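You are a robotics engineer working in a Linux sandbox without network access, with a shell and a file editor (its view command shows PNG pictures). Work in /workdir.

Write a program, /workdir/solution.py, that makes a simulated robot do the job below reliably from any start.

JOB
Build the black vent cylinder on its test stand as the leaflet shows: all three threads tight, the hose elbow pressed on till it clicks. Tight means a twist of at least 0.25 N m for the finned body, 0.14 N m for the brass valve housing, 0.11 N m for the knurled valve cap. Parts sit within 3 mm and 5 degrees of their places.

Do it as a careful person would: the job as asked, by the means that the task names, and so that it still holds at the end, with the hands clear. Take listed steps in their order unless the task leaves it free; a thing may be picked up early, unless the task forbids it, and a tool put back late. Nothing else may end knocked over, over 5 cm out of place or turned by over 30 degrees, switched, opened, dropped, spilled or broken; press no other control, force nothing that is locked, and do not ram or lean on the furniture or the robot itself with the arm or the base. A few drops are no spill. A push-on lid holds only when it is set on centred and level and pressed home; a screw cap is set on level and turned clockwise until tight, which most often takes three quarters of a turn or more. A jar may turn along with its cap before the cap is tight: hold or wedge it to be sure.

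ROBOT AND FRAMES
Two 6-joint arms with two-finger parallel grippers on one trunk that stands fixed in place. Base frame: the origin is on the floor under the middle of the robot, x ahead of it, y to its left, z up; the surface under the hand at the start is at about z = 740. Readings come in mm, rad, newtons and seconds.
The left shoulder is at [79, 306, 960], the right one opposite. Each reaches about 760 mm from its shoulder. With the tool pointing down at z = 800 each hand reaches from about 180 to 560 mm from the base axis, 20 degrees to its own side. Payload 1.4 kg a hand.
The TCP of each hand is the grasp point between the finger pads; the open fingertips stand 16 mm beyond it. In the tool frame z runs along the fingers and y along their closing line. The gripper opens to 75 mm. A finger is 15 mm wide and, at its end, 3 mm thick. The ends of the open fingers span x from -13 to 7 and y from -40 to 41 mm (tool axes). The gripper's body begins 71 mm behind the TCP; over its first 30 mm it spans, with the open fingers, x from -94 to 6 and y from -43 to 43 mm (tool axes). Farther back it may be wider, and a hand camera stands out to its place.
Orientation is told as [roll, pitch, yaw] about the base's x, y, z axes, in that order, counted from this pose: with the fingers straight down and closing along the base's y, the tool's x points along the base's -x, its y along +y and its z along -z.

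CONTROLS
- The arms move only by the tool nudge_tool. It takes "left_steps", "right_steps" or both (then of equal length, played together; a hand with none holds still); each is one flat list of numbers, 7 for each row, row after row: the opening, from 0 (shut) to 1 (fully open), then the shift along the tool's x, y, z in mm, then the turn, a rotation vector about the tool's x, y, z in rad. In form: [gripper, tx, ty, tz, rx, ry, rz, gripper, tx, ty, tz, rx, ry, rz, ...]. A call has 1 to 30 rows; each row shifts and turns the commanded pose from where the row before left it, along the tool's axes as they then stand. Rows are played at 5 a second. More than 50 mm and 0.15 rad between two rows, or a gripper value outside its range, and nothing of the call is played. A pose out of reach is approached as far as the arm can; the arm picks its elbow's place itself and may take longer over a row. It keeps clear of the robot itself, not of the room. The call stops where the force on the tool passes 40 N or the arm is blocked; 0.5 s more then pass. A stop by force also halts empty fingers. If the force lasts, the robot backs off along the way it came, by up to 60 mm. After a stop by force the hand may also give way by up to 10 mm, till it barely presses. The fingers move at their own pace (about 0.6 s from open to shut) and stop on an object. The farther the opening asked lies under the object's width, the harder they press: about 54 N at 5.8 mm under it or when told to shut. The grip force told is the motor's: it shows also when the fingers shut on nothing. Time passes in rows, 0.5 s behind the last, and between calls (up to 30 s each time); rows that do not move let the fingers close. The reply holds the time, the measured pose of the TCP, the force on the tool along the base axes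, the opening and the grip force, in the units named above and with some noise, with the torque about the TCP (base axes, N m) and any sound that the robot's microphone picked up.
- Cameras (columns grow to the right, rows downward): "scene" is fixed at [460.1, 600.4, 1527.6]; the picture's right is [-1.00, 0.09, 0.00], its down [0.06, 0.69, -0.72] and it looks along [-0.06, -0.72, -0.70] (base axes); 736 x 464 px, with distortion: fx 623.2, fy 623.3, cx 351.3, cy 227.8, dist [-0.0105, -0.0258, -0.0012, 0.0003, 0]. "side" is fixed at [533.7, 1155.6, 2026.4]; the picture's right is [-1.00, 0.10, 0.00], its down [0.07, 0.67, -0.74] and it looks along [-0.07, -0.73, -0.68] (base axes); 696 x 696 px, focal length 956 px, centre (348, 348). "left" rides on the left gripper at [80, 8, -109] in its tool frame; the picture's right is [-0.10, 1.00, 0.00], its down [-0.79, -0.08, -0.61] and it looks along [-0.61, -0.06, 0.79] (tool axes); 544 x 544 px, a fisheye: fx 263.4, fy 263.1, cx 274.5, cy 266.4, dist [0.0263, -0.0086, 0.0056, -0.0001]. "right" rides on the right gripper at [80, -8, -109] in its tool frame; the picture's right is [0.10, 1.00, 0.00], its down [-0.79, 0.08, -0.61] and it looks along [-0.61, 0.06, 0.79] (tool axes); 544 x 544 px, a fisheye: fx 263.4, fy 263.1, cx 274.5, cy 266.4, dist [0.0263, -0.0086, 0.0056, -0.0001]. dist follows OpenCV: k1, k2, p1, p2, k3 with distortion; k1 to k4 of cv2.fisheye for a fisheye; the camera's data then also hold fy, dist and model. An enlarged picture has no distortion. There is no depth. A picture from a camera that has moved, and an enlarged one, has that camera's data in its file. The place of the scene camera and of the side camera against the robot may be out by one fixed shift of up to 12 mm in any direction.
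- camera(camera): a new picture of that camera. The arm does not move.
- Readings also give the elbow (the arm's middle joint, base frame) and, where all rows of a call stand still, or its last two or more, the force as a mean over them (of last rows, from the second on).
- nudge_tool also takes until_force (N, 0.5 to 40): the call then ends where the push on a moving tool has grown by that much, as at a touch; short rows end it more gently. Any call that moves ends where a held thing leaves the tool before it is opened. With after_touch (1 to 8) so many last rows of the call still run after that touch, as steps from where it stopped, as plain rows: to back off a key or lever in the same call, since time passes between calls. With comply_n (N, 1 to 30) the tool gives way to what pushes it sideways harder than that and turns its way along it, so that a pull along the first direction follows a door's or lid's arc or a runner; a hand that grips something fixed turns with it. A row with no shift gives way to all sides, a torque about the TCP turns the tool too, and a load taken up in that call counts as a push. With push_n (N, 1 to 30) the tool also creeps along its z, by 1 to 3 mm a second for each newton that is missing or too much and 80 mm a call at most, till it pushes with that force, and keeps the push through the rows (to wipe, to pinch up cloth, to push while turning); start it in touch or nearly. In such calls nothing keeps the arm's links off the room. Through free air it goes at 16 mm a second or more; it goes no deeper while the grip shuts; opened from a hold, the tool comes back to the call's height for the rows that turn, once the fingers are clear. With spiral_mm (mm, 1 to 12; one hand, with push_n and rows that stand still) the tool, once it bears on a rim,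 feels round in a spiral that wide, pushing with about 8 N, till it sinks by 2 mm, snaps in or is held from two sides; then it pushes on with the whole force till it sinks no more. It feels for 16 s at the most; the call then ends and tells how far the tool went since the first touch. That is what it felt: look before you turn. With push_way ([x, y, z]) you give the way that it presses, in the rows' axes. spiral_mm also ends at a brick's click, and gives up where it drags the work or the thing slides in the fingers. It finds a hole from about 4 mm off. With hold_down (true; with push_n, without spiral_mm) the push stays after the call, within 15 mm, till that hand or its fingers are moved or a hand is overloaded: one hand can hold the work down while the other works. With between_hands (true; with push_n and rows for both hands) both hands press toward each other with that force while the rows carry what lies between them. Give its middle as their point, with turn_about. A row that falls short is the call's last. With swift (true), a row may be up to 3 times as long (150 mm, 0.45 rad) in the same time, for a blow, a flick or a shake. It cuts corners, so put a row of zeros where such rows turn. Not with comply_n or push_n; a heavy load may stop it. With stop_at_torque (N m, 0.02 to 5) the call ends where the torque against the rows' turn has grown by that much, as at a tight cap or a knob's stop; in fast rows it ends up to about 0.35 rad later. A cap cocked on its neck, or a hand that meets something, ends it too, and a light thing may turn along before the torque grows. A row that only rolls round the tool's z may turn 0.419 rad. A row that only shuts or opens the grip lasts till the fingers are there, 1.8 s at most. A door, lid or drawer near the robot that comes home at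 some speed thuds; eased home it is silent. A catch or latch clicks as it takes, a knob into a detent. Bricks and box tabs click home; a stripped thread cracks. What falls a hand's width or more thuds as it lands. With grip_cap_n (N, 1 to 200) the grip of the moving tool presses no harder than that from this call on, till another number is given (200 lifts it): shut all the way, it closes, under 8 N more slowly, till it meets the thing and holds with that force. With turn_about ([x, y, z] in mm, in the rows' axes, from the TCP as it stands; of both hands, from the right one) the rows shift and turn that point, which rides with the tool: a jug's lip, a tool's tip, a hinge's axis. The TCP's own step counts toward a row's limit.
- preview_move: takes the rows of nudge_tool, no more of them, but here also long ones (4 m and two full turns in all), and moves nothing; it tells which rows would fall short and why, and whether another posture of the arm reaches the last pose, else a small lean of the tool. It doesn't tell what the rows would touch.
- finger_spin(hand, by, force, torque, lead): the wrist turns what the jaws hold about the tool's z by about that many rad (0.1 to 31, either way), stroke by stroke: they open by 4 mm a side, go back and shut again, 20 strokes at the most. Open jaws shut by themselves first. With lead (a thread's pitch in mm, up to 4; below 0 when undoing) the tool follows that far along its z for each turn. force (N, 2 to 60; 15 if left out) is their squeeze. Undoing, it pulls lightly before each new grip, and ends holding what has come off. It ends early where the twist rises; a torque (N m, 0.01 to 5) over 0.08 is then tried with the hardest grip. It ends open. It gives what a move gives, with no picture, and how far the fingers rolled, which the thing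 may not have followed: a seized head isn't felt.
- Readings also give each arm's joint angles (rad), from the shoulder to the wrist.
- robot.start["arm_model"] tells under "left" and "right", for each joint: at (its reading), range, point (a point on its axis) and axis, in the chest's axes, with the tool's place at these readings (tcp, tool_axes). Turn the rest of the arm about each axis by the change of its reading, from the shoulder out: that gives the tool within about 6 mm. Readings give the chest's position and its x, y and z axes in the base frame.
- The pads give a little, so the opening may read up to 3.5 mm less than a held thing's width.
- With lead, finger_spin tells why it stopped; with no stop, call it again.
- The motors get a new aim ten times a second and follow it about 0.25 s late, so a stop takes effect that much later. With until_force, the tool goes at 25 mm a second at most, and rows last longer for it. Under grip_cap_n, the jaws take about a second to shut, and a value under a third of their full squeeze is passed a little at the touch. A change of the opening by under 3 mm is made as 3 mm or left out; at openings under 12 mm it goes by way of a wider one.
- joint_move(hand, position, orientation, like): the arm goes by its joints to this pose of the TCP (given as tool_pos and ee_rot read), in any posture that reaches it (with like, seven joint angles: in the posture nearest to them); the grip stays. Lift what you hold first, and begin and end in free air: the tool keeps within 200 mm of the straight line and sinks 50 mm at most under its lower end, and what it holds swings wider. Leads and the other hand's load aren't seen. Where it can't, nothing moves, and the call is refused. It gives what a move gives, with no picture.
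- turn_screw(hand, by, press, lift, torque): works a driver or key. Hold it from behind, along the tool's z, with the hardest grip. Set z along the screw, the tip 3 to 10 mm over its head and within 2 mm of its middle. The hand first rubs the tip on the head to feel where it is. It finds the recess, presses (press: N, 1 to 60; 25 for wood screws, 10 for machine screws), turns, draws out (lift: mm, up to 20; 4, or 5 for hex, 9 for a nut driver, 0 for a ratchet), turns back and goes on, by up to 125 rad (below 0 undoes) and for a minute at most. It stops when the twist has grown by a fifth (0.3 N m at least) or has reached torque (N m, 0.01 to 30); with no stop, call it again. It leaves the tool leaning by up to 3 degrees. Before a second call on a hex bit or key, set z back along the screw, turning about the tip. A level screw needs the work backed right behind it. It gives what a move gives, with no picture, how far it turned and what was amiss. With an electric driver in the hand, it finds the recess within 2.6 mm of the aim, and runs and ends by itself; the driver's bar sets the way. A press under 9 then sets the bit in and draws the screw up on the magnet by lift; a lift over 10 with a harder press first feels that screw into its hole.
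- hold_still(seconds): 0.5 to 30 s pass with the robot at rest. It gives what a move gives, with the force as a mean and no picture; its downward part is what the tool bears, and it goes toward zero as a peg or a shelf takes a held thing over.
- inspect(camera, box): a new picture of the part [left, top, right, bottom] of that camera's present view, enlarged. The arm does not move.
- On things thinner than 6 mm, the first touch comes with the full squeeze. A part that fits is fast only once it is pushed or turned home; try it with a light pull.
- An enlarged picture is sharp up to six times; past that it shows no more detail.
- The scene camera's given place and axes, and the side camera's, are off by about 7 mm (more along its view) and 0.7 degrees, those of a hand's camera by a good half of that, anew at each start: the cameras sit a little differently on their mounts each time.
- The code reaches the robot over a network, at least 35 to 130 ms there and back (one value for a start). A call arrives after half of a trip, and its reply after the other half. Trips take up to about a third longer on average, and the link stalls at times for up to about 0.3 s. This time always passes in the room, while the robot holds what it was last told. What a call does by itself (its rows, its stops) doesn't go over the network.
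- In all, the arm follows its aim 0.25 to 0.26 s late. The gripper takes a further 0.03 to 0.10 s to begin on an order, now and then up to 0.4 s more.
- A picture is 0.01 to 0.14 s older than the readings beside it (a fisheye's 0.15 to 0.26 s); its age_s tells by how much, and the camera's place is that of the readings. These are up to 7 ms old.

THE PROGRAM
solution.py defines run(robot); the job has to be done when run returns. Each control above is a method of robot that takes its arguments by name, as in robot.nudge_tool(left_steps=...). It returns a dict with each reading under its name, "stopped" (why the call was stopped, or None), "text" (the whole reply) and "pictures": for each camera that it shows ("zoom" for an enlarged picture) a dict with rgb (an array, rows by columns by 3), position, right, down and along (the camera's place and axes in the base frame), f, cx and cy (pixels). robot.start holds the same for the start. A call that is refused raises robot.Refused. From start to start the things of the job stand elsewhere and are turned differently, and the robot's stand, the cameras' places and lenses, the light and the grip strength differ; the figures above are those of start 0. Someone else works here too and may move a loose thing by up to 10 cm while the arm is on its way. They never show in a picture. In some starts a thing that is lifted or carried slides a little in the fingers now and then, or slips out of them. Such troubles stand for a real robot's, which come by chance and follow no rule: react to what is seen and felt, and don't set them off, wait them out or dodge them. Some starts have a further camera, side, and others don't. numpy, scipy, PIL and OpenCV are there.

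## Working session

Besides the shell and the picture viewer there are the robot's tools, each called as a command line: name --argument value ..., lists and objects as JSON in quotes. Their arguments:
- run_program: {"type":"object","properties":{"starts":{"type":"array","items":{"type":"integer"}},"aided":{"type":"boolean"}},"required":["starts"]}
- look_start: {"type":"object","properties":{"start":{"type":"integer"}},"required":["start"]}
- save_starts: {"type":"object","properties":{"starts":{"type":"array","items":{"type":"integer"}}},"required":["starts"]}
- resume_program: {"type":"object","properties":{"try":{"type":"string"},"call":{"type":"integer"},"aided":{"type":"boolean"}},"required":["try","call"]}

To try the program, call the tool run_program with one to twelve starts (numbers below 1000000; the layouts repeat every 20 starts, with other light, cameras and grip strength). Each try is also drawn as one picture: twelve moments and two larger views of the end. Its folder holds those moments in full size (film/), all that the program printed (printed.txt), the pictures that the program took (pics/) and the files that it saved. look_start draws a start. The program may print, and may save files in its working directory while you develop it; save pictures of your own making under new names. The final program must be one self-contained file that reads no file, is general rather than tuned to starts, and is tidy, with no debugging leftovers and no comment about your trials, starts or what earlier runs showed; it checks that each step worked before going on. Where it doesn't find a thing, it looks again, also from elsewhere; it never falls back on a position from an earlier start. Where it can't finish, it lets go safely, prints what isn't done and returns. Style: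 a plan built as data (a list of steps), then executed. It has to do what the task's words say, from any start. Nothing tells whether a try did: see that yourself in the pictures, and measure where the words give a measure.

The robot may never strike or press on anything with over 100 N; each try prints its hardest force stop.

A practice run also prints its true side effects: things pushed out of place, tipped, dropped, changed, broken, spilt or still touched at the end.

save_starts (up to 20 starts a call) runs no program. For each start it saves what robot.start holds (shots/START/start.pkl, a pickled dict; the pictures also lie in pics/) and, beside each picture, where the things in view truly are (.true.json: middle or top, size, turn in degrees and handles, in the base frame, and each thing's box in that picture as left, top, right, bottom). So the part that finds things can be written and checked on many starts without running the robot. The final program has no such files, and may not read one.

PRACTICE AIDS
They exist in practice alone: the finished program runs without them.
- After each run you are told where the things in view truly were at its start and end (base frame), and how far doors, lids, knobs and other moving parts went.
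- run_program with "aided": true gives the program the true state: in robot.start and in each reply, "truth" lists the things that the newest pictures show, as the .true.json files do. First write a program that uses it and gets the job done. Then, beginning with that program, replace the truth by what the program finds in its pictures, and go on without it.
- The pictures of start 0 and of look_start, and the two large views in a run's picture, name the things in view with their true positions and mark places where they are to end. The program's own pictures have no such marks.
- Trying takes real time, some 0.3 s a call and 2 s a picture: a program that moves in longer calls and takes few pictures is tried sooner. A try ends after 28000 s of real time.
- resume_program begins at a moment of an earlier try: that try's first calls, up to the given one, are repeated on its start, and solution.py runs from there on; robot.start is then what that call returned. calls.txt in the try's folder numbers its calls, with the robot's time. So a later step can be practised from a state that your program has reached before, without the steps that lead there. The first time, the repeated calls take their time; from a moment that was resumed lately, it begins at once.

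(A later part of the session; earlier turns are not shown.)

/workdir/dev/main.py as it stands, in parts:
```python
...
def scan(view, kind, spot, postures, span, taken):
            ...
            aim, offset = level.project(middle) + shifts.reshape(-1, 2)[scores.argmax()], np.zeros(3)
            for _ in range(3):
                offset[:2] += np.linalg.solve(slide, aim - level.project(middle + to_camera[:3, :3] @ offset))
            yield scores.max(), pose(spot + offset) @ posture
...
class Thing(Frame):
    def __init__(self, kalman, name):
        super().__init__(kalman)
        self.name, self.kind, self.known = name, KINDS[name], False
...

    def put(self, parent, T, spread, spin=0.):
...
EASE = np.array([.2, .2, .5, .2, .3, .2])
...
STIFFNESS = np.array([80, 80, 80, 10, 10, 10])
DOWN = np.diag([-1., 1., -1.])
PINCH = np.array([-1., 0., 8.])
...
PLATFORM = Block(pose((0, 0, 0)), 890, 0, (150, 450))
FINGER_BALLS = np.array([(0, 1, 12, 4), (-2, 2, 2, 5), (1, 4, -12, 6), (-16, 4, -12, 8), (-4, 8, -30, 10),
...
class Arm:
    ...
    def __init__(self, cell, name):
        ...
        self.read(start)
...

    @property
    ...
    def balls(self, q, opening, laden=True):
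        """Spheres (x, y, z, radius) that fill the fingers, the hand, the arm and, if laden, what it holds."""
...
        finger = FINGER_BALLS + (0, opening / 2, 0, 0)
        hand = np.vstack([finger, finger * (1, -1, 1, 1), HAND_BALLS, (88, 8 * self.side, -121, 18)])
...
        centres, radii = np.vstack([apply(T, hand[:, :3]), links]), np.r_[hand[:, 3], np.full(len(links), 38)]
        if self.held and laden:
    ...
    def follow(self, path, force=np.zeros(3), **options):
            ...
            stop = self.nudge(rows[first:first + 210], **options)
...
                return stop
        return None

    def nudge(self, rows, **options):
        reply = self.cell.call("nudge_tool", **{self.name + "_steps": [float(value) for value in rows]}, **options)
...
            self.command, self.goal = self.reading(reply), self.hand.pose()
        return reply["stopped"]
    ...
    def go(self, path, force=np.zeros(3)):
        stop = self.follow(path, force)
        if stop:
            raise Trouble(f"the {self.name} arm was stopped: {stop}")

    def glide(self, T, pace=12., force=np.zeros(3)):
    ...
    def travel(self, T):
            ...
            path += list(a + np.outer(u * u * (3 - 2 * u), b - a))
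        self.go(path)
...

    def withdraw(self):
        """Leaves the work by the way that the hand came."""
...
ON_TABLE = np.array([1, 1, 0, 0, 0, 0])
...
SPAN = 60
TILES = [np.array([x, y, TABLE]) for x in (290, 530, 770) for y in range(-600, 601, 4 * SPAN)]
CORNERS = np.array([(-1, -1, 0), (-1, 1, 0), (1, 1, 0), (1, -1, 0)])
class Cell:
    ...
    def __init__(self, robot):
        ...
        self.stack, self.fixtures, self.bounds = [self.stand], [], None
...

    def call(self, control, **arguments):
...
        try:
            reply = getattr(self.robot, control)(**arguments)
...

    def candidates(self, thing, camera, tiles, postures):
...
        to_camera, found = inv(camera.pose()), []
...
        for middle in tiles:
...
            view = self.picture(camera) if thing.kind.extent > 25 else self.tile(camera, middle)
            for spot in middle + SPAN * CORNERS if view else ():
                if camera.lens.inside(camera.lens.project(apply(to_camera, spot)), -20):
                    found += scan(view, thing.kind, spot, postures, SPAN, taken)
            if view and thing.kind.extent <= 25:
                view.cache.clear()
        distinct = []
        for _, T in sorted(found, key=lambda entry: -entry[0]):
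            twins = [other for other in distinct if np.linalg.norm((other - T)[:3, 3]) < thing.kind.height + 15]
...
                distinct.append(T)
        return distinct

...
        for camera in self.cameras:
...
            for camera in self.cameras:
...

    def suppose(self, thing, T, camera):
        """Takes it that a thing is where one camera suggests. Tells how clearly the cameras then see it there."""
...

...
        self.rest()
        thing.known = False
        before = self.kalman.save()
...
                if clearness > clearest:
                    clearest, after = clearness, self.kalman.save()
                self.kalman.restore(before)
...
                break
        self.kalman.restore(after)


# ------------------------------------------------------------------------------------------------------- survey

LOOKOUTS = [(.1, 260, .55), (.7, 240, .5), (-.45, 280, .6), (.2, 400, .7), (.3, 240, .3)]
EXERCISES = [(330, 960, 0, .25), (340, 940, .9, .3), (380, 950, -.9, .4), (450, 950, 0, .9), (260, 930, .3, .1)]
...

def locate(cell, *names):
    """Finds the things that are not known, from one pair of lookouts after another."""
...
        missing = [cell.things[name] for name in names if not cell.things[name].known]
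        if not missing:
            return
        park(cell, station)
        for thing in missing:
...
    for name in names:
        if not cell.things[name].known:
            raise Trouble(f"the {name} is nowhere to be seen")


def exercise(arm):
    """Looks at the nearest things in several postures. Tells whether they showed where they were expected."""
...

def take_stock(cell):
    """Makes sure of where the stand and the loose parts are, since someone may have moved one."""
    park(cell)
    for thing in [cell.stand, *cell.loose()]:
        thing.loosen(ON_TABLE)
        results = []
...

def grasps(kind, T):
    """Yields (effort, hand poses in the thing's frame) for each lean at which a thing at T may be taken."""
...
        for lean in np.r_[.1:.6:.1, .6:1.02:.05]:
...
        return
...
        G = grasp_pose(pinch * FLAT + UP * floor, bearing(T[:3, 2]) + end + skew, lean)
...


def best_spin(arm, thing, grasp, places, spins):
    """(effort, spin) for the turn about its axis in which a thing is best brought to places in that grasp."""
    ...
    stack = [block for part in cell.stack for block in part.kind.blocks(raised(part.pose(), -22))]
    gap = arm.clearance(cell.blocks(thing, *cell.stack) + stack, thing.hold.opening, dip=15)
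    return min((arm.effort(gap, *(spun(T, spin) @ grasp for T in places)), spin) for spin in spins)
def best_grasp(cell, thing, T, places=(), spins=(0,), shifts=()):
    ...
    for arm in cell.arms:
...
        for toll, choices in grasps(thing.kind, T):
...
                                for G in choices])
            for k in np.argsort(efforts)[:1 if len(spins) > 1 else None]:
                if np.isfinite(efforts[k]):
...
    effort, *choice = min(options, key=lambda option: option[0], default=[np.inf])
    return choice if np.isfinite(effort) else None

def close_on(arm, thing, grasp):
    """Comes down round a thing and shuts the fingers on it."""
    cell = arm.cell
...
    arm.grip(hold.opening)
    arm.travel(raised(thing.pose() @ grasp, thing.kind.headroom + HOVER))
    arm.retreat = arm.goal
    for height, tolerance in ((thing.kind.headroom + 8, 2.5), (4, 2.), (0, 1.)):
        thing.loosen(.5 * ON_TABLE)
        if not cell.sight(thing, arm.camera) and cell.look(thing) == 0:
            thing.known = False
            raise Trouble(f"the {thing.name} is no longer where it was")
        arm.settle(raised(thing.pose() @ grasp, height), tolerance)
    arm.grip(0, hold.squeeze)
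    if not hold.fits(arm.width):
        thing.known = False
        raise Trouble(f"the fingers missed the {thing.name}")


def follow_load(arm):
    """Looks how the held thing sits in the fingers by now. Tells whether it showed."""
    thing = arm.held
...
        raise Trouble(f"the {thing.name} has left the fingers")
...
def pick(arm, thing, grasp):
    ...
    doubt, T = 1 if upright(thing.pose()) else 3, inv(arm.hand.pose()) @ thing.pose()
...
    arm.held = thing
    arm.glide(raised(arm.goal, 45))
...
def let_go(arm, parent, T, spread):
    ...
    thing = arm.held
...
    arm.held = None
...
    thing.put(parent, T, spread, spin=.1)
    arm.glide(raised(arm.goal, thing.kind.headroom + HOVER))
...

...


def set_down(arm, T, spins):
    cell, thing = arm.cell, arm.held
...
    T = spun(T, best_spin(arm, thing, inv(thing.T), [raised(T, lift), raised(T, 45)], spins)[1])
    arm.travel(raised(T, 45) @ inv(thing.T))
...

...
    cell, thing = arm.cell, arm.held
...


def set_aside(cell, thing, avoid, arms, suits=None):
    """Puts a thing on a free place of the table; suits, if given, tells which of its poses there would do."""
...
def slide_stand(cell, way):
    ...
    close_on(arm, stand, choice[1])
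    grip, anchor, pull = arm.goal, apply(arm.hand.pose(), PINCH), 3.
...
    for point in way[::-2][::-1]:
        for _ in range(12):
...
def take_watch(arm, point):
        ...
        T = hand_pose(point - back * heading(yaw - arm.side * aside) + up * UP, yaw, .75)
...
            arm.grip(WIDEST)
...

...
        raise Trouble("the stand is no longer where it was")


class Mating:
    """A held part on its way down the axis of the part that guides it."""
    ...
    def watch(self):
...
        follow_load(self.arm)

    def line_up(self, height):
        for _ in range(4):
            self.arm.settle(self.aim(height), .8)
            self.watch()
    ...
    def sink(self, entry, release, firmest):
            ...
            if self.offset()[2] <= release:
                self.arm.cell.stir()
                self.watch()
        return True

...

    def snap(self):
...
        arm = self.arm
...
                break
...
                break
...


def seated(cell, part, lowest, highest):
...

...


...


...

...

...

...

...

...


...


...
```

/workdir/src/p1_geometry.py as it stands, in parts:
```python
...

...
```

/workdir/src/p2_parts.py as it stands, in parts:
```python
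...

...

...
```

```bash
cd /workdir; cp -r src tmp/src_034; cd dev; cat > e1.py <<'E'
from ed import *
# holds
cut('class Hold:','@dataclass\nclass Kind','''class Hold:
    """How the fingers take a thing: how low their tips reach, its width there, their force and from which yaws."""

    def __init__(self, low, width, squeeze, yaws=ALL_ROUND, off_axis=0.):
        self.low, self.width, self.squeeze, self.yaws = low, width, squeeze, yaws
        self.centre, self.opening = np.array([off_axis, 0, low + 7]), min(width + 20, WIDEST)

    def fits(self, width):
        return -min(4, .6 * self.width) < width - self.width < 2.5


''')
sub('''    falls: list = ()         # the ways in which it may lie when it has fallen: (tilt, turn about its axis)
''','''    falls: list = ()         # the ways in which it may lie when it has fallen: (tilt, turn about its axis)
    fallen_hold: Hold = None
''')
sub('''    def blocks(self, T):
        return [Block(T, *size)''','''    def hold_at(self, T):
        return self.hold if upright(T) else self.fallen_hold or self.hold

    def blocks(self, T):
        return [Block(T, *size)''')
sub('Hold(-6, 53, 15), lift=22, falls=[(0, 0)])','Hold(-4.5, 53, 15), lift=22, falls=[(0, 0), (.2, 0), (.45, 0), (.8, 0)])')
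sub('''23, 8, "blue", .68, Hold(5, 16, FULL, ALL_ROUND[abs(np.sin(ALL_ROUND)) < .6]), [(23, 8), (9, 4, (8, 0), (12, 0, 12))], period=TURN, views=16,
                  falls=[(TURN / 4, 1.36), (TURN / 4, -1.36)]),''','''23, 8, "blue", .68, Hold(5, 16, FULL, ALL_ROUND[abs(np.sin(ALL_ROUND)) < .3]),
                  [(23, 8), (9, 4, (8, 0), (12, 0, 12))], period=TURN, views=16,
                  falls=[(TURN / 4, 1.36), (TURN / 4, -1.36)], fallen_hold=Hold(9.7, 32, 30, off_axis=8)),''')
sub('''self.name, self.kind, self.known = name, KINDS[name], False
''','''self.name, self.kind, self.known = name, KINDS[name], False
        self.hold = self.kind.hold
        self.seat = None    # (guide, height) of the place that it is on its way to
''')
# arm
sub('T, places, _ = chain(q + self.joints.offsets)\n        finger','T, places, axes = chain(q + self.joints.offsets)\n        finger')
sub('''        links = np.vstack([np.linspace(places[k], places[k + 1], n) for k, n in ((1, 6), (2, 7), (3, 3))])[2:]
''','''        links = [np.linspace(places[k], places[k + 1], n) for k, n in ((1, 6), (2, 7), (3, 3))]
        links = np.vstack([*links, places[4] - WRIST_MOTOR * axes[4]])[2:]
''')
sub('STIFFNESS = np','WRIST_MOTOR = 68\nSTIFFNESS = np')
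sub('self.goal, self.retreat = self.hand.pose(), None\n','self.goal, self.retreat, self.fell_short = self.hand.pose(), None, False\n')
sub('''            if stop:
                return stop
        return None''','''            if stop or self.fell_short:
                return stop
        return None''')
sub('''        if reply["stopped"] or "as far as the arm can" in reply["text"]:
''','''        self.fell_short = "as far as the arm can" in reply["text"]
        if reply["stopped"] or self.fell_short:
''')
sub('''        self.go(path)

    def withdraw''','''        self.go(path)
        if np.linalg.norm(self.hand.place() - T[:3, 3]) > 30:
            raise Trouble(f"the {self.name} arm did not arrive")

    def withdraw''')
# cell
sub('''        self.shots, self.resting, self.heard = {}, True, ""

    def call(self, control, **arguments):
''','''        self.shots, self.resting, self.heard, self.patience = {}, True, "", PATIENCE

    def call(self, control, **arguments):
        self.patience -= 1
        if self.patience < 0:
            raise Trouble("it makes no headway")
''')
sub('SPAN = 60\n','PATIENCE = 700    # calls to the robot that one attempt at a step may take\nSPAN = 60\n')
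cut('    def candidates(self','    def suppose','''    def candidates(self, thing, camera, tiles, postures):
        """The poses in which a camera suggests that a thing rests on the tiles, the likeliest first."""
        to_camera, found = inv(camera.pose()), []
        outlines = [apply(other.pose(), other.kind.shape.points) for other in self.others(thing)]
        for middle in tiles:
            taken = [apply(to_camera, points[points[:, 2] > middle[2] - 1]) for points in outlines
                     if points[:, 2].max() > middle[2]]
            view = self.picture(camera) if thing.kind.extent > 25 else self.tile(camera, middle)
            for spot in middle + SPAN * CORNERS if view else ():
                if camera.lens.inside(camera.lens.project(apply(to_camera, spot)), -20):
                    found += scan(view, thing.kind, spot, postures, SPAN, taken)
            if view and thing.kind.extent <= 25:
                view.cache.clear()
        distinct = []
        for _, T in sorted(found, key=lambda entry: -entry[0]):
            twins = [other for other in distinct if np.linalg.norm((other - T)[:3, 3]) < thing.kind.height + 15]
            if len(distinct) < 5 and len(twins) < 3 and all(np.linalg.norm((other - T)[:3, :3]) > .9 or
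                                                            other[:3, 2] @ T[:3, 2] < .85 for other in twins):
                distinct.append(T)
        return distinct

    def suggestions(self, thing, tiles, postures):
        """Yields (camera, poses): on the table and then, for a lost part, in its seat or on top of something."""
        for camera in self.cameras:
            yield camera, self.candidates(thing, camera, tiles, postures)
        for camera in self.cameras if thing.seat else ():
            yield camera, [raised(spun(thing.seat[0].pose(), spin), thing.seat[1]) for spin in thing.kind.spins()[::2]]
        if self.bounds is not None and thing is not self.stand:
            tops = [self.stand.place() + 19 * UP, self.things["board"].place() + 18 * UP,
                    self.stack[-1].place() + (self.stack[-1].kind.height + 2) * UP]
            for camera in self.cameras:
                yield camera, self.candidates(thing, camera, tops, [raised(T, -6) for T in postures])

''')
cut('    def find(self','',
'''    def find(self, thing, tiles, postures, least=0.):
        """Keeps the clearest match that two cameras agree on, if it is clearer than least."""
        self.rest()
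        thing.known = False
        before = self.kalman.save()
        clearest, after = least, before
        for camera, poses in self.suggestions(thing, tiles, postures):
            for T in poses:
                clearness = self.suppose(thing, T, camera) if clearest < (.95 if upright(T) else 1.1) else 0
                if clearness > clearest:
                    clearest, after = clearness, self.kalman.save()
                self.kalman.restore(before)
            if clearest > .8:
                break
        self.kalman.restore(after)


''')
# survey
sub('(.2, 400, .7), (.3, 260, .1)]','(.2, 400, .7), (.3, 240, .3)]')
cut('def locate(cell','def exercise','''def locate(cell, *names):
    """Finds the things that are not known, from one pair of lookouts after another."""
    for station, least in zip(LOOKOUTS + LOOKOUTS[:1], (.68, .64, .6, .56, .52, 0)):
        missing = [cell.things[name] for name in names if not cell.things[name].known]
        if not missing:
            return
        park(cell, station)
        for thing in missing:
            fallen = cell.bounds is not None or station != LOOKOUTS[0]
            cell.find(thing, TILES, thing.kind.postures(fallen), least)
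    for name in names:
        if not cell.things[name].known:
            raise Trouble(f"the {name} is nowhere to be seen")


''')
# handling
cut('def grasps(kind','def best_spin','''def grasps(kind, T):
    """Yields (effort, hand poses in the thing's frame) for each lean at which a thing at T may be taken."""
    hold = kind.hold_at(T)
    if upright(T) or kind.height < kind.radius:
        low = max(hold.low, TABLE - 1 - T[2, 3])
        for lean in np.r_[.1:.6:.1, .6:1.02:.05]:
            yield abs(lean - .3) + lean * (low - hold.low), [grasp_pose(UP * low, yaw, lean) for yaw in hold.yaws]
        return
    pinch, floor = apply(T, hold.centre), max(apply(T, kind.shape.points)[:, 2].min(), TABLE) - .5
    for lean, skew, end in itertools.product(np.r_[-.6:.6:.2, .6:1.02:.1], (-.3, -.15, 0, .15, .3), (0, TURN / 2)):
        G = grasp_pose(pinch * FLAT + UP * floor, bearing(T[:3, 2]) + end + skew, lean)
        yield abs(lean + .2) + 6 * abs(skew), [inv(T) @ raised(G, max((pinch - apply(G, PINCH))[2], 0))]


''')
sub('''+ stack, thing.kind.hold.opening, dip=15)''','''+ stack, thing.hold.opening, dip=15)''')
cut('''        gap = arm.clearance(blocks, thing.kind.hold.opening, dip=15)''','''    effort, *choice''','''        gap = arm.clearance(blocks, thing.kind.hold_at(T).opening, dip=15)
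        for toll, choices in grasps(thing.kind, T):
            efforts = np.array([toll + 6 * abs((T @ G)[2, 1]) + arm.effort(gap, *(pose(at) @ T @ G for at in shifts))
                                for G in choices])
            for k in np.argsort(efforts)[:1 if len(spins) > 1 else None]:
                if np.isfinite(efforts[k]):
                    options.append((efforts[k] + best_spin(arm, thing, choices[k], places, spins)[0], arm, choices[k]))
''')
cut('def close_on','def follow_load','''def close_on(arm, thing, grasp):
    """Comes down round a thing and shuts the fingers on it."""
    cell = arm.cell
    hold = thing.hold = thing.kind.hold_at(thing.pose())
    arm.grip(hold.opening)
    arm.travel(raised(thing.pose() @ grasp, thing.kind.headroom + HOVER))
    arm.retreat = arm.goal
    for height, tolerance in ((thing.kind.headroom + 8, 2.5), (4, 2.), (0, 1.)):
        thing.loosen(.5 * ON_TABLE)
        if not cell.sight(thing, arm.camera) and cell.look(thing) == 0:
            thing.known = False
            raise Trouble(f"the {thing.name} is no longer where it was")
        arm.settle(raised(thing.pose() @ grasp, height), tolerance)
    arm.grip(0, hold.squeeze)
    if not hold.fits(arm.width):
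        thing.known = False
        raise Trouble(f"the fingers missed the {thing.name}")


''')
sub('if not thing.kind.hold.fits(arm.width):','if not thing.hold.fits(arm.width):')
cut('''    T = moved(T, np.r_[0, -T[1, 3]''','''    arm.held = thing''','''    R = rot(np.cross(T[:3, 2], unit(T[:3, 2] * (1, 0, 1)))) @ T[:3, :3]
    centred = pose(apply(T, thing.hold.centre) * (1, 0, 1) - R @ thing.hold.centre, R)
    thing.put(arm.hand, centred, doubt * np.array([1, .25, 1, .006, .015, .006]), spin=.12)
''')
cut('''    arm.glide(arm.goal, force=-UP * thing.kind.weight)''','''    thing.put(parent, T, spread, spin=.1)''','''    arm.follow([arm.solve(arm.goal)], force=-UP * thing.kind.weight)
    arm.held = None
    arm.grip(thing.hold.opening)
''')
sub('lift = max(0, -thing.kind.hold.low)\n','lift = max(0, -apply(inv(thing.T), FINGERTIP)[:, 2].min())\n')
sub('PLATFORM = ','FINGERTIP = np.array([(-8., 0., 16.), (6., 0., 16.)])\nPLATFORM = ')
sub('''apply(arm.hand.pose(), PINCH), 3.
''','''apply(arm.hand.pose(), PINCH), 3.
    for lift in (2.5, 5, 7.5):
        arm.glide(grip, force=lift * UP)
''')
# building
sub('release=66, rest=58','release=69, rest=58')
cut('    def snap(self)','def seated','''    def snap(self):
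        """Presses harder and harder till the part clicks. Tells whether it did."""
        arm = self.arm
        for force in (5, 10, 14, 17, 19, 21, 23, 25, 27, 30, 33):
            if "snap" in arm.cell.heard:
                break
            arm.trim(self.aim(self.offset()[2]), .5)
            if arm.follow([arm.solve(self.aim(self.offset()[2] - .5))], -UP * force):
                break
        return "snap" in arm.cell.heard


''')
sub('''def mount(cell, part, guide, stops''','''def fell_into_place(cell, part, guide, rest):
    T = inv(guide.pose()) @ part.pose()
    if np.linalg.norm(T[:3, 3] - UP * rest) > 5 or not upright(T):
        return False
    part.put(guide, T, (.5, .5, 1, .02, .02, 0), spin=.2)
    return seated(cell, part, rest - 2, rest + 2)


def mount(cell, part, guide, stops''')
sub('''    take_stock(cell)
    top = stops[0] + HOVER
''','''    take_stock(cell)
    if not snaps and fell_into_place(cell, part, guide, rest):
        return cell.stack.append(part)
    top, cell.heard = stops[0] + HOVER, ""
''')
sub('''    arm.travel(mating.aim(top))
''','''    part.seat = guide, rest
    arm.travel(mating.aim(top))
''')
sub('for _ in range(4):\n        for height in (stops[0] + 7','for _ in range(3):\n        for height in (stops[0] + 7')
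cut('''    if snaps:
        mating.snap()''','''BRACE_HEIGHTS =''','''    clicked = snaps and mating.snap()
    let_go(arm, guide, spun(pose(UP * rest), mating.spin), (.3, .3, 1, .01, .01, 0))
    if not seated(cell, part, rest - 2, rest + 2) and not clicked:
        raise Trouble(f"the {part.name} does not sit in its place")
    if snaps and not clicked:
        raise Trouble(f"the {part.name} did not click")
    cell.stack.append(part)


''')
sub('if gap(arm.solve(T)) > 25:','if gap(arm.solve(T)) > 30 and arm.route(arm.solve(T), 22):')
cut('''        self.yaw = yaw + wrap(bearing''','''        arm.cell.stir()
        self.part.unsettle(.2)''','''        self.yaw = yaw + wrap(bearing(self.arm.goal[:3, 1]) - TURN / 4 - yaw)
        if self.arm.fell_short:
            self.shorten()

    def shorten(self):
        """Gives up the end of the stroke at which the arm has fallen short."""
        self.arm.grip(self.hold.opening)
        if self.first - self.yaw < self.yaw - self.last:
            self.first = min(self.first, self.yaw) - .2
        else:
            self.last = max(self.last, self.yaw) + .2
        if self.first - self.last < .5:
            raise Trouble("the hand has no room to swing")

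    def regrip(self):
        arm, hold = self.arm, self.hold
        arm.grip(hold.opening)
        while True:
            leads = (self.first + .15 - hold.yaws - bearing(self.part.pose()[:3, 0])) % TURN - .15
            self.swing(max(self.first - leads.min().clip(0), self.last + .2), .14, 1)
            if not arm.fell_short:
                break
''')
sub('stop = self.arm.follow([self.arm.solve(self.aim(a, height))','self.arm.follow([self.arm.solve(self.aim(a, height))')
sub('''        arm.cell.stir()
        arm.cell.look(self.part)
        arm.settle(self.aim(self.yaw, 30), 2.5)''','''        arm.cell.stir()
        check_stack(arm.cell, self.part)
        arm.settle(self.aim(self.yaw, 30), 2.5)''')
sub('''    arm.cell.look(part)
    for back in (45, 10, 0):''','''    check_stack(arm.cell, part)
    for back in (45, 10, 0):''')
sub('''        cell = self.arm.cell
        if not cell.look(self.guide) and not any(cell.look(thing) for thing in cell.stack[::-1]):
            raise Trouble("the stand is no longer where it was")
''','''        check_stack(self.arm.cell, self.guide)
''')
sub('''class Mating:''','''def check_stack(cell, part):
    """Looks at a part of the stack or, if that does not show, at the others."""
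    if not cell.look(part) and not any(cell.look(thing) for thing in cell.stack[::-1]):
        raise Trouble("the stand is no longer where it was")


class Mating:''')
sub('''    park(cell)
    turner, lean''','''    take_stock(cell)
    turner, lean''')
sub('home=62,','home=62.3,');sub('home=113,','home=113.5,')
cut('def recover(cell)','','''def recover(cell):
    """Frees both hands after a step has gone wrong."""
    cell.call("hold_still", seconds=1.5)
    for arm in sorted(cell.arms, key=lambda arm: -arm.goal[2, 3]):
        if arm.held and not arm.held.hold.fits(arm.width):
            arm.held.known, arm.held = False, None
        arm.withdraw()
    park(cell)
    for arm in cell.arms:
        if arm.held:
            put_back(arm)


def attempt(cell, title, *moves):
    """Tells whether the moves went through."""
    cell.patience = PATIENCE
    try:
        for move in moves:
            move(cell)
        return True
    except (Trouble, np.linalg.LinAlgError) as trouble:
        print(f"{title}: {trouble}")
        return False


def run(robot):
    cv2.setNumThreads(1)
    cell = Cell(robot)
    for number, (title, skill, arguments) in enumerate(PLAN):
        step = functools.partial(skill, **arguments)
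        if not attempt(cell, title, step) and not any(attempt(cell, title, recover, step) for _ in range(RETRIES)):
            attempt(cell, "let go", recover)
            print("Not done: " + "; ".join(entry[0] for entry in PLAN[number:]))
            return
    print("The vent cylinder is built.")
''')
sub('import itertools\n','import functools\nimport itertools\n')
sub('BOSS = Hold','RETRIES = 5\nBOSS = Hold')
sub('''def set_aside(cell''','''def put_back(arm):
    """Sets the held thing on a free place of the table: upright if the grasp allows, or else as it was taken."""
    cell, thing = arm.cell, arm.held
    ways = [(np.eye(4), ALL_ROUND), *((swung(thing.taken_from, np.zeros(3), turn), [0]) for turn in ALL_ROUND[::3])]
    for posture, spins in ways:
        for T in free_places(cell, thing, posture, [cell.stand.place()], [arm]):
            if np.isfinite(best_spin(arm, thing, inv(thing.T), [raised(T, tip_lift(thing)), raised(T, 45)], spins)[0]):
                return set_down(arm, T, spins)
    raise Trouble(f"there is no place for the {thing.name}")


def set_aside(cell''')
sub('''def set_down(arm, T, spins):
    cell, thing = arm.cell, arm.held
    lift = max(0, -apply(inv(thing.T), FINGERTIP)[:, 2].min())
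''','''def tip_lift(thing):
    """How far the fingertips reach below the foot of a held thing."""
    return max(0, -apply(inv(thing.T), FINGERTIP)[:, 2].min())


def set_down(arm, T, spins):
    cell, thing = arm.cell, arm.held
    lift = tip_lift(thing)
''')
sub('''        self.hold = self.kind.hold
''','''        self.hold, self.taken_from = self.kind.hold, None
''')
sub('''    close_on(arm, thing, grasp)
    doubt, T''','''    close_on(arm, thing, grasp)
    thing.taken_from = thing.pose()
    doubt, T''')
E
python e1.py && sh build.sh && cd .. && grep -h "< suppose" runs/034_start{1,2,3,4,7,11,18}/log.txt | awk '$NF>0{printf "%s:%s ",substr($5,1,3),$NF}' | tr ' ' '\n' | sort | tr '\n' ' '; python dev/t17.py | cut -c1-36
```

```text
boa:1.04 boa:1.05 boa:1.09 boa:1.09 boa:1.09 boa:1.10 boa:1.10 bod:0.98 bod:1.01 bod:1.08 bod:1.11 bod:1.12 bod:1.13 bod:1.14 cap:1.02 cap:1.04 cap:1.04 cap:1.07 cap:1.07 cap:1.09 cap:1.10 elb:0.81 elb:0.99 elb:1.02 elb:1.04 elb:1.05 elb:1.05 elb:1.07 hou:0.72 hou:1.05 hou:1.06 hou:1.10 hou:1.12 hou:1.13 hou:1.16 lea:1.06 lea:1.07 lea:1.10 lea:1.12 lea:1.15 lea:1.17 lea:1.22 pop:0.67 pop:0.68 pop:1.02 pop:1.03 pop:1.06 pop:1.10 pop:1.10 pop:1.12 sle:0.82 sle:0.99 sle:1.06 sle:1.07 sle:1.10 sle:1.10 sle:1.10 sle:1.10 spr:0.97 spr:1.00 spr:1.05 spr:1.08 spr:1.09 spr:1.09 spr:1.10 sta:0.81 sta:1.02 sta:1.03 sta:1.05 sta:1.07 sta:1.10 sta:1.15 was:1.11 was:1.13 was:1.13 was:1.13 was:1.14 was:1.14 was:1.14 was:1.16 1 5 right 0.45 -0.8..1.6 h -0.6  12(
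1 7 right 0.38 -0.4..1.4 h -0.8   8(
2 5 right 0.31 -0.8..1.6 h -0.8  25(
2 7 right 0.31 -0.4..1.4 h -0.8  20(
4 5 right 0.38 -0.6..1.4 h -0.8  19(
4 7 right 0.38 -0.4..1.2 h -0.8   7(
18 5 left 0.38 -1.5..0.9 h 0.8  40(9
18 7 left 0.31 -1.3..0.5 h 0.8  22(9
18 11 left 0.45 -1.3..0.7 h 0.8  34(
7 5 left 0.17 -2.1..1.1 h 1.3  41(8,
7 7 left 0.24 -1.9..0.7 h 1.0  28(24
7 11 left 0.31 -1.7..0.7 h 1.1  41(9
11 5 left 0.17 -1.7..1.5 h 0.8  41(9
11 7 left 0.17 -1.7..1.5 h 1.1  18(2
11 11 left 0.24 -1.5..1.3 h 1.1  38(
15 5 left 0.24 -1.7..0.7 h 0.9  42(9
15 7 left 0.38 -1.7..0.5 h 0.9  25(9
15 11 left 0.45 -1.5..0.5 h 0.9  36(
```

```bash
cd /workdir; sed -i 's/^WRIST_MOTOR = 68/WRIST_MOTOR = 76/' src/p5_arm.py; sh dev/build.sh; python dev/t17.py | awk '{print $1,$2,$4,$5,$7,$8,$9,$(NF-1),$NF}' | head -9
cat >> dev/debug.py <<'E'

traced('put_back');traced('fell_into_place',show=lambda *a:None,after=lambda r,*a:(r,) if r else None)
traced('snap',Mating,lambda *a:None,lambda r,m:(r,m.offset(),np.array(S['r'][m.arm.name+'_ft_force'])))
traced('shorten',Wrench,lambda *a:None,lambda r,w:(np.array([w.last,w.yaw,w.first]),))
T0=time.time()
@wrapm(Cell,'call')
def _(old,self,control,**k):
    S['own']=S.get('own',0)+1
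    if S['own']>S.get('cap',2400) or os.path.exists('/workdir/tmp/STOP'): raise RuntimeError('dev cap')
    return old(self,control,**k)
def chaos(drops):
    def drop(arm,phase):
        if arm.held and drops.get(arm.held.name)==phase:
            del drops[arm.held.name];log('DROP',arm.held.name,phase,arm.held.place());f=arm.held.hold.squeeze
            arm.grip(arm.width+8);arm.grip(0,f);arm.cell.call('camera',camera='scene');t=S['now'].get(arm.held.name);log('   lies',t and (t['centre'],t['foot_top_z']))
            raise Trouble('dev drop')
    @wrapm(Arm,'travel')
    def _(old,self,T):
        drop(self,'lift')
        if self.held and drops.get(self.held.name)=='travel':
            c=self.route(self.solve(T),12)
            if c: self.go(list(np.linspace(c[0],(c[0]+c[1])/2,10)))
            drop(self,'travel')
        old(self,T);drop(self,'top')
    @wrapm(Mating,'sink')
    def _(old,self,*a):
        drop(self.arm,'lined');return old(self,*a)
E
cat > solution.py <<'E'
import sys;sys.path.insert(0,'/workdir/dev')
from debug import *
def presstest(cell):
    arm=cell.arms[1];spots=np.array([(x,y,TABLE) for x in range(300,700,10) for y in range(-500,300,10)]);spots=spots[on_table(cell,spots,0)&(abs(arm.reach(spots)-570)<20)]
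    p=spots[np.min([b.distance(spots+10*UP) for b in cell.blocks()],0).argmax()];T=grasp_pose(p,arm.facing(p),.7)
    arm.grip(0);arm.travel(raised(T,40));arm.settle(raised(T,1))
    for forces in ((5,10,14,17,19,21,23,25,27,30,33),(5,10,14,17,18,19,20,21,22,23,24,25,26,27,28,29,30)):
        for f in forces:
            stop=arm.follow([arm.solve(T)],-UP*f);d=twist_to(arm.target(arm.solve(T),-UP*f),arm.reading(S['r']))
            print(f,'%.0f %.2f'%(np.linalg.norm(d[:3]),np.linalg.norm(d[3:])),S['r']['right_ft_force'][2],(stop or '')[:55],arm.fell_short)
            if stop: break
        arm.glide(T);arm.glide(raised(T,5));arm.settle(raised(T,1))
    arm.glide(raised(T,40))
def run(robot):
    main.PLAN[1]=('t',presstest,{});main.RETRIES=0
    play(robot,last=1)
E
```

```text
1 5 0.31 -0.6..1.4 -0.6 17(33,48) 22(33,48) 37(0,25) 38(0,25)
1 7 0.38 -0.4..1.4 -0.8 4(33,48) 23(32,48) 20(0,25) 21(0,25)
2 5 0.31 -0.8..1.6 -0.8 17(33,48) 25(33,48) 38(0,25) 40(0,25)
2 7 0.31 -0.4..1.4 -0.8 15(33,48) 25(2,25) 20(0,25) 22(0,25)
4 5 0.38 -0.6..1.4 -0.8 12(33,48) 25(33,48) 37(0,25) 38(0,25)
4 7 0.45 -0.2..1.4 -0.8 17(32,48) 22(2,25) 19(0,25) 21(0,25)
18 5 0.38 -1.5..0.9 0.8 40(9,25) 39(9,25) 14(33,48) 9(33,48)
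18 7 0.31 -1.3..0.5 0.8 22(9,25) 20(9,25) 26(11,25) 8(33,48)
18 11 0.45 -1.3..0.5 0.8 34(9,25) 33(9,25) 34(32,48) 16(33,48)
```

run_program --starts '[15]' --aided true

```text
start 15: the program ran to its end; ended at 145 s after 258 calls; force stops 0; side effects: none; picture: runs/035_start15/film.png
truly, at the start (base frame, mm): vent test stand middle [655.0, 74.0, 770.0], turned 5.0 degrees; vent sleeve middle [479.0, 87.0, 776.0], turned -162.0 degrees; sealing washer middle [430.0, 436.0, 764.0], turned -176.0 degrees; valve poppet middle [424.0, 104.0, 753.0], turned 12.0 degrees; valve spring middle [524.0, -225.0, 751.0], turned -120.0 degrees; finned body middle [564.0, 258.0, 801.0], turned 16.0 degrees; brass valve housing middle [625.0, 170.0, 759.0], turned 60.0 degrees; knurled valve cap middle [553.0, 164.0, 757.0], turned -52.0 degrees; hose elbow middle [562.0, -228.0, 751.0], turned -33.0 degrees; washer rest middle [430.0, 436.0, 753.0], turned -86.0 degrees; valve parts board middle [545.0, -105.0, 753.0], turned -90.0 degrees
truly, at the end (base frame, mm): vent test stand middle [655.0, 74.0, 770.0], turned 5.0 degrees; vent sleeve middle [479.0, 87.0, 776.0], turned -162.0 degrees; sealing washer middle [430.0, 436.0, 764.0], turned -176.0 degrees; valve poppet middle [424.0, 104.0, 753.0], turned 12.0 degrees; valve spring middle [524.0, -225.0, 751.0], turned -120.0 degrees; finned body middle [564.0, 258.0, 801.0], turned 16.0 degrees; brass valve housing middle [625.0, 170.0, 759.0], turned 60.0 degrees; knurled valve cap middle [553.0, 164.0, 757.0], turned -52.0 degrees; hose elbow middle [562.0, -228.0, 751.0], turned -33.0 degrees; valve parts board middle [545.0, -105.0, 753.0], turned -90.0 degrees; washer rest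 middle [430.0, 436.0, 753.0], turned -86.0 degrees; vent leaflet middle [861.0, 235.0, 873.0], turned -96.0 degrees
5 44 0.12 4.9  False
10 86 0.23 11.4  False
14 127 0.36 -0.7 stopped in row 2 (right hand): the arm was blocked (han False
5 34 0.08 6.8  False
10 75 0.20 10.0  False
14 116 0.33 0.0 stopped in row 2 (right hand): the arm was blocked (han False
The vent cylinder is built.
cpu 30
```

```bash
cd /workdir; grep "blocked" runs/035_start15/log.txt | head -1 | cut -c1-250; ls runs/035_start15/*.pkl
cat > solution.py <<'E'
import sys;sys.path.insert(0,'/workdir/dev')
from debug import *
def presstest(cell):
    arm=cell.arms[1]
    for name,lean in (('sleeve',.7),('elbow',.4)):
      th=cell.things[name];yaws=th.hold.yaws;k=np.argmin(abs(wrap(yaws+bearing(th.pose()[:3,0])-arm.facing(th.place()))))
      close_on(arm,th,grasp_pose(UP*(th.hold.low+4),yaws[k],lean));T=arm.goal
      for forces in ((5,10,14,17,19,21,23,25,27,30,33),(4,8,12,14,16,17,18,19,20,21,22,23,24,25,26,27,28,29,30)):
        for f in forces:
            stop=arm.follow([arm.solve(T)],-UP*f);d=twist_to(arm.target(arm.solve(T),-UP*f),arm.reading(S['r']))
            print(f,'%.0f %.2f'%(np.linalg.norm(d[:3]),np.linalg.norm(d[3:])),S['r']['right_ft_force'][2],(stop or '')[:95],'short'*arm.fell_short,end='| ')
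            if stop: break
        print();arm.glide(T);arm.glide(T)
      arm.withdraw()
def run(robot):
    main.PLAN[1]=('t',presstest,{});main.RETRIES=0
    play(robot,last=1)
E
```

```text
 242   127    ! stopped in row 2 (right hand): the arm was blocked (hand on something outside); the commanded pose is now the measured one []
runs/035_start15/step00_0.pkl
runs/035_start15/step01_234.pkl
```

run_program --starts '[15]' --aided true

```text
start 15: the program ran to its end; ended at 204 s after 313 calls; force stops 0; side effects: none; picture: runs/036_start15/film.png
truly, at the start (base frame, mm): vent test stand middle [655.0, 74.0, 770.0], turned 5.0 degrees; vent sleeve middle [479.0, 87.0, 776.0], turned -162.0 degrees; sealing washer middle [430.0, 436.0, 764.0], turned -176.0 degrees; valve poppet middle [424.0, 104.0, 753.0], turned 12.0 degrees; valve spring middle [524.0, -225.0, 751.0], turned -120.0 degrees; finned body middle [564.0, 258.0, 801.0], turned 16.0 degrees; brass valve housing middle [625.0, 170.0, 759.0], turned 60.0 degrees; knurled valve cap middle [553.0, 164.0, 757.0], turned -52.0 degrees; hose elbow middle [562.0, -228.0, 751.0], turned -33.0 degrees; washer rest middle [430.0, 436.0, 753.0], turned -86.0 degrees; valve parts board middle [545.0, -105.0, 753.0], turned -90.0 degrees
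truly, at the end (base frame, mm): vent test stand middle [655.0, 74.0, 770.0], turned 5.0 degrees; vent sleeve middle [480.0, 87.0, 776.0], turned -162.0 degrees; sealing washer middle [430.0, 436.0, 764.0], turned -176.0 degrees; valve poppet middle [424.0, 104.0, 753.0], turned 12.0 degrees; valve spring middle [524.0, -225.0, 751.0], turned -120.0 degrees; finned body middle [564.0, 258.0, 801.0], turned 16.0 degrees; brass valve housing middle [625.0, 170.0, 759.0], turned 60.0 degrees; knurled valve cap middle [553.0, 164.0, 757.0], turned -52.0 degrees; hose elbow middle [562.0, -228.0, 751.0], turned -33.0 degrees; valve parts board middle [545.0, -105.0, 753.0], turned -90.0 degrees; washer rest middle [430.0, 436.0, 753.0], turned -86.0 degrees
5 46 0.12 4.8  | 10 86 0.24 11.0  | 14 116 0.33 14.4  | 17 146 0.42 0.9 stopped in row 2 (right hand): the arm was blocked; the commanded pose is now the measured one | 
4 38 0.10 6.1  | 8 70 0.20 10.6  | 12 100 0.29 14.0  | 14 123 0.36 -0.2 stopped in row 2 (right hand): the arm was blocked; the commanded pose is now the measured one | 
5 33 0.08 5.9  | 10 57 0.15 11.6  | 14 77 0.21 14.6  | 17 91 0.24 17.3  | 19 100 0.27 19.5  | 21 109 0.30 21.0  | 23 118 0.32 22.4  | 25 126 0.35 23.9  | 27 135 0.38 25.4  | 30 145 0.41 27.3  | 33 174 0.49 3.8 stopped in row 2 (right hand): the arm was blocked; the commanded pose is now the measured one | 
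4 26 0.07 7.8  | 8 47 0.12 12.8  | 12 66 0.18 16.1  | 14 77 0.20 17.5  | 16 86 0.23 19.2  | 17 89 0.24 20.6  | 18 93 0.25 22.2  | 19 98 0.27 22.0  | 20 102 0.28 23.9  | 21 107 0.30 24.9  | 22 111 0.30 26.4  | 23 116 0.32 26.5  | 24 118 0.33 27.0  | 25 121 0.34 28.0  | 26 126 0.35 27.9  | 27 131 0.36 29.2  | 28 149 0.42 3.8 stopped in row 1 (right hand): the arm was blocked; the commanded pose is now the measured one | 
The vent cylinder is built.
cpu 31
```

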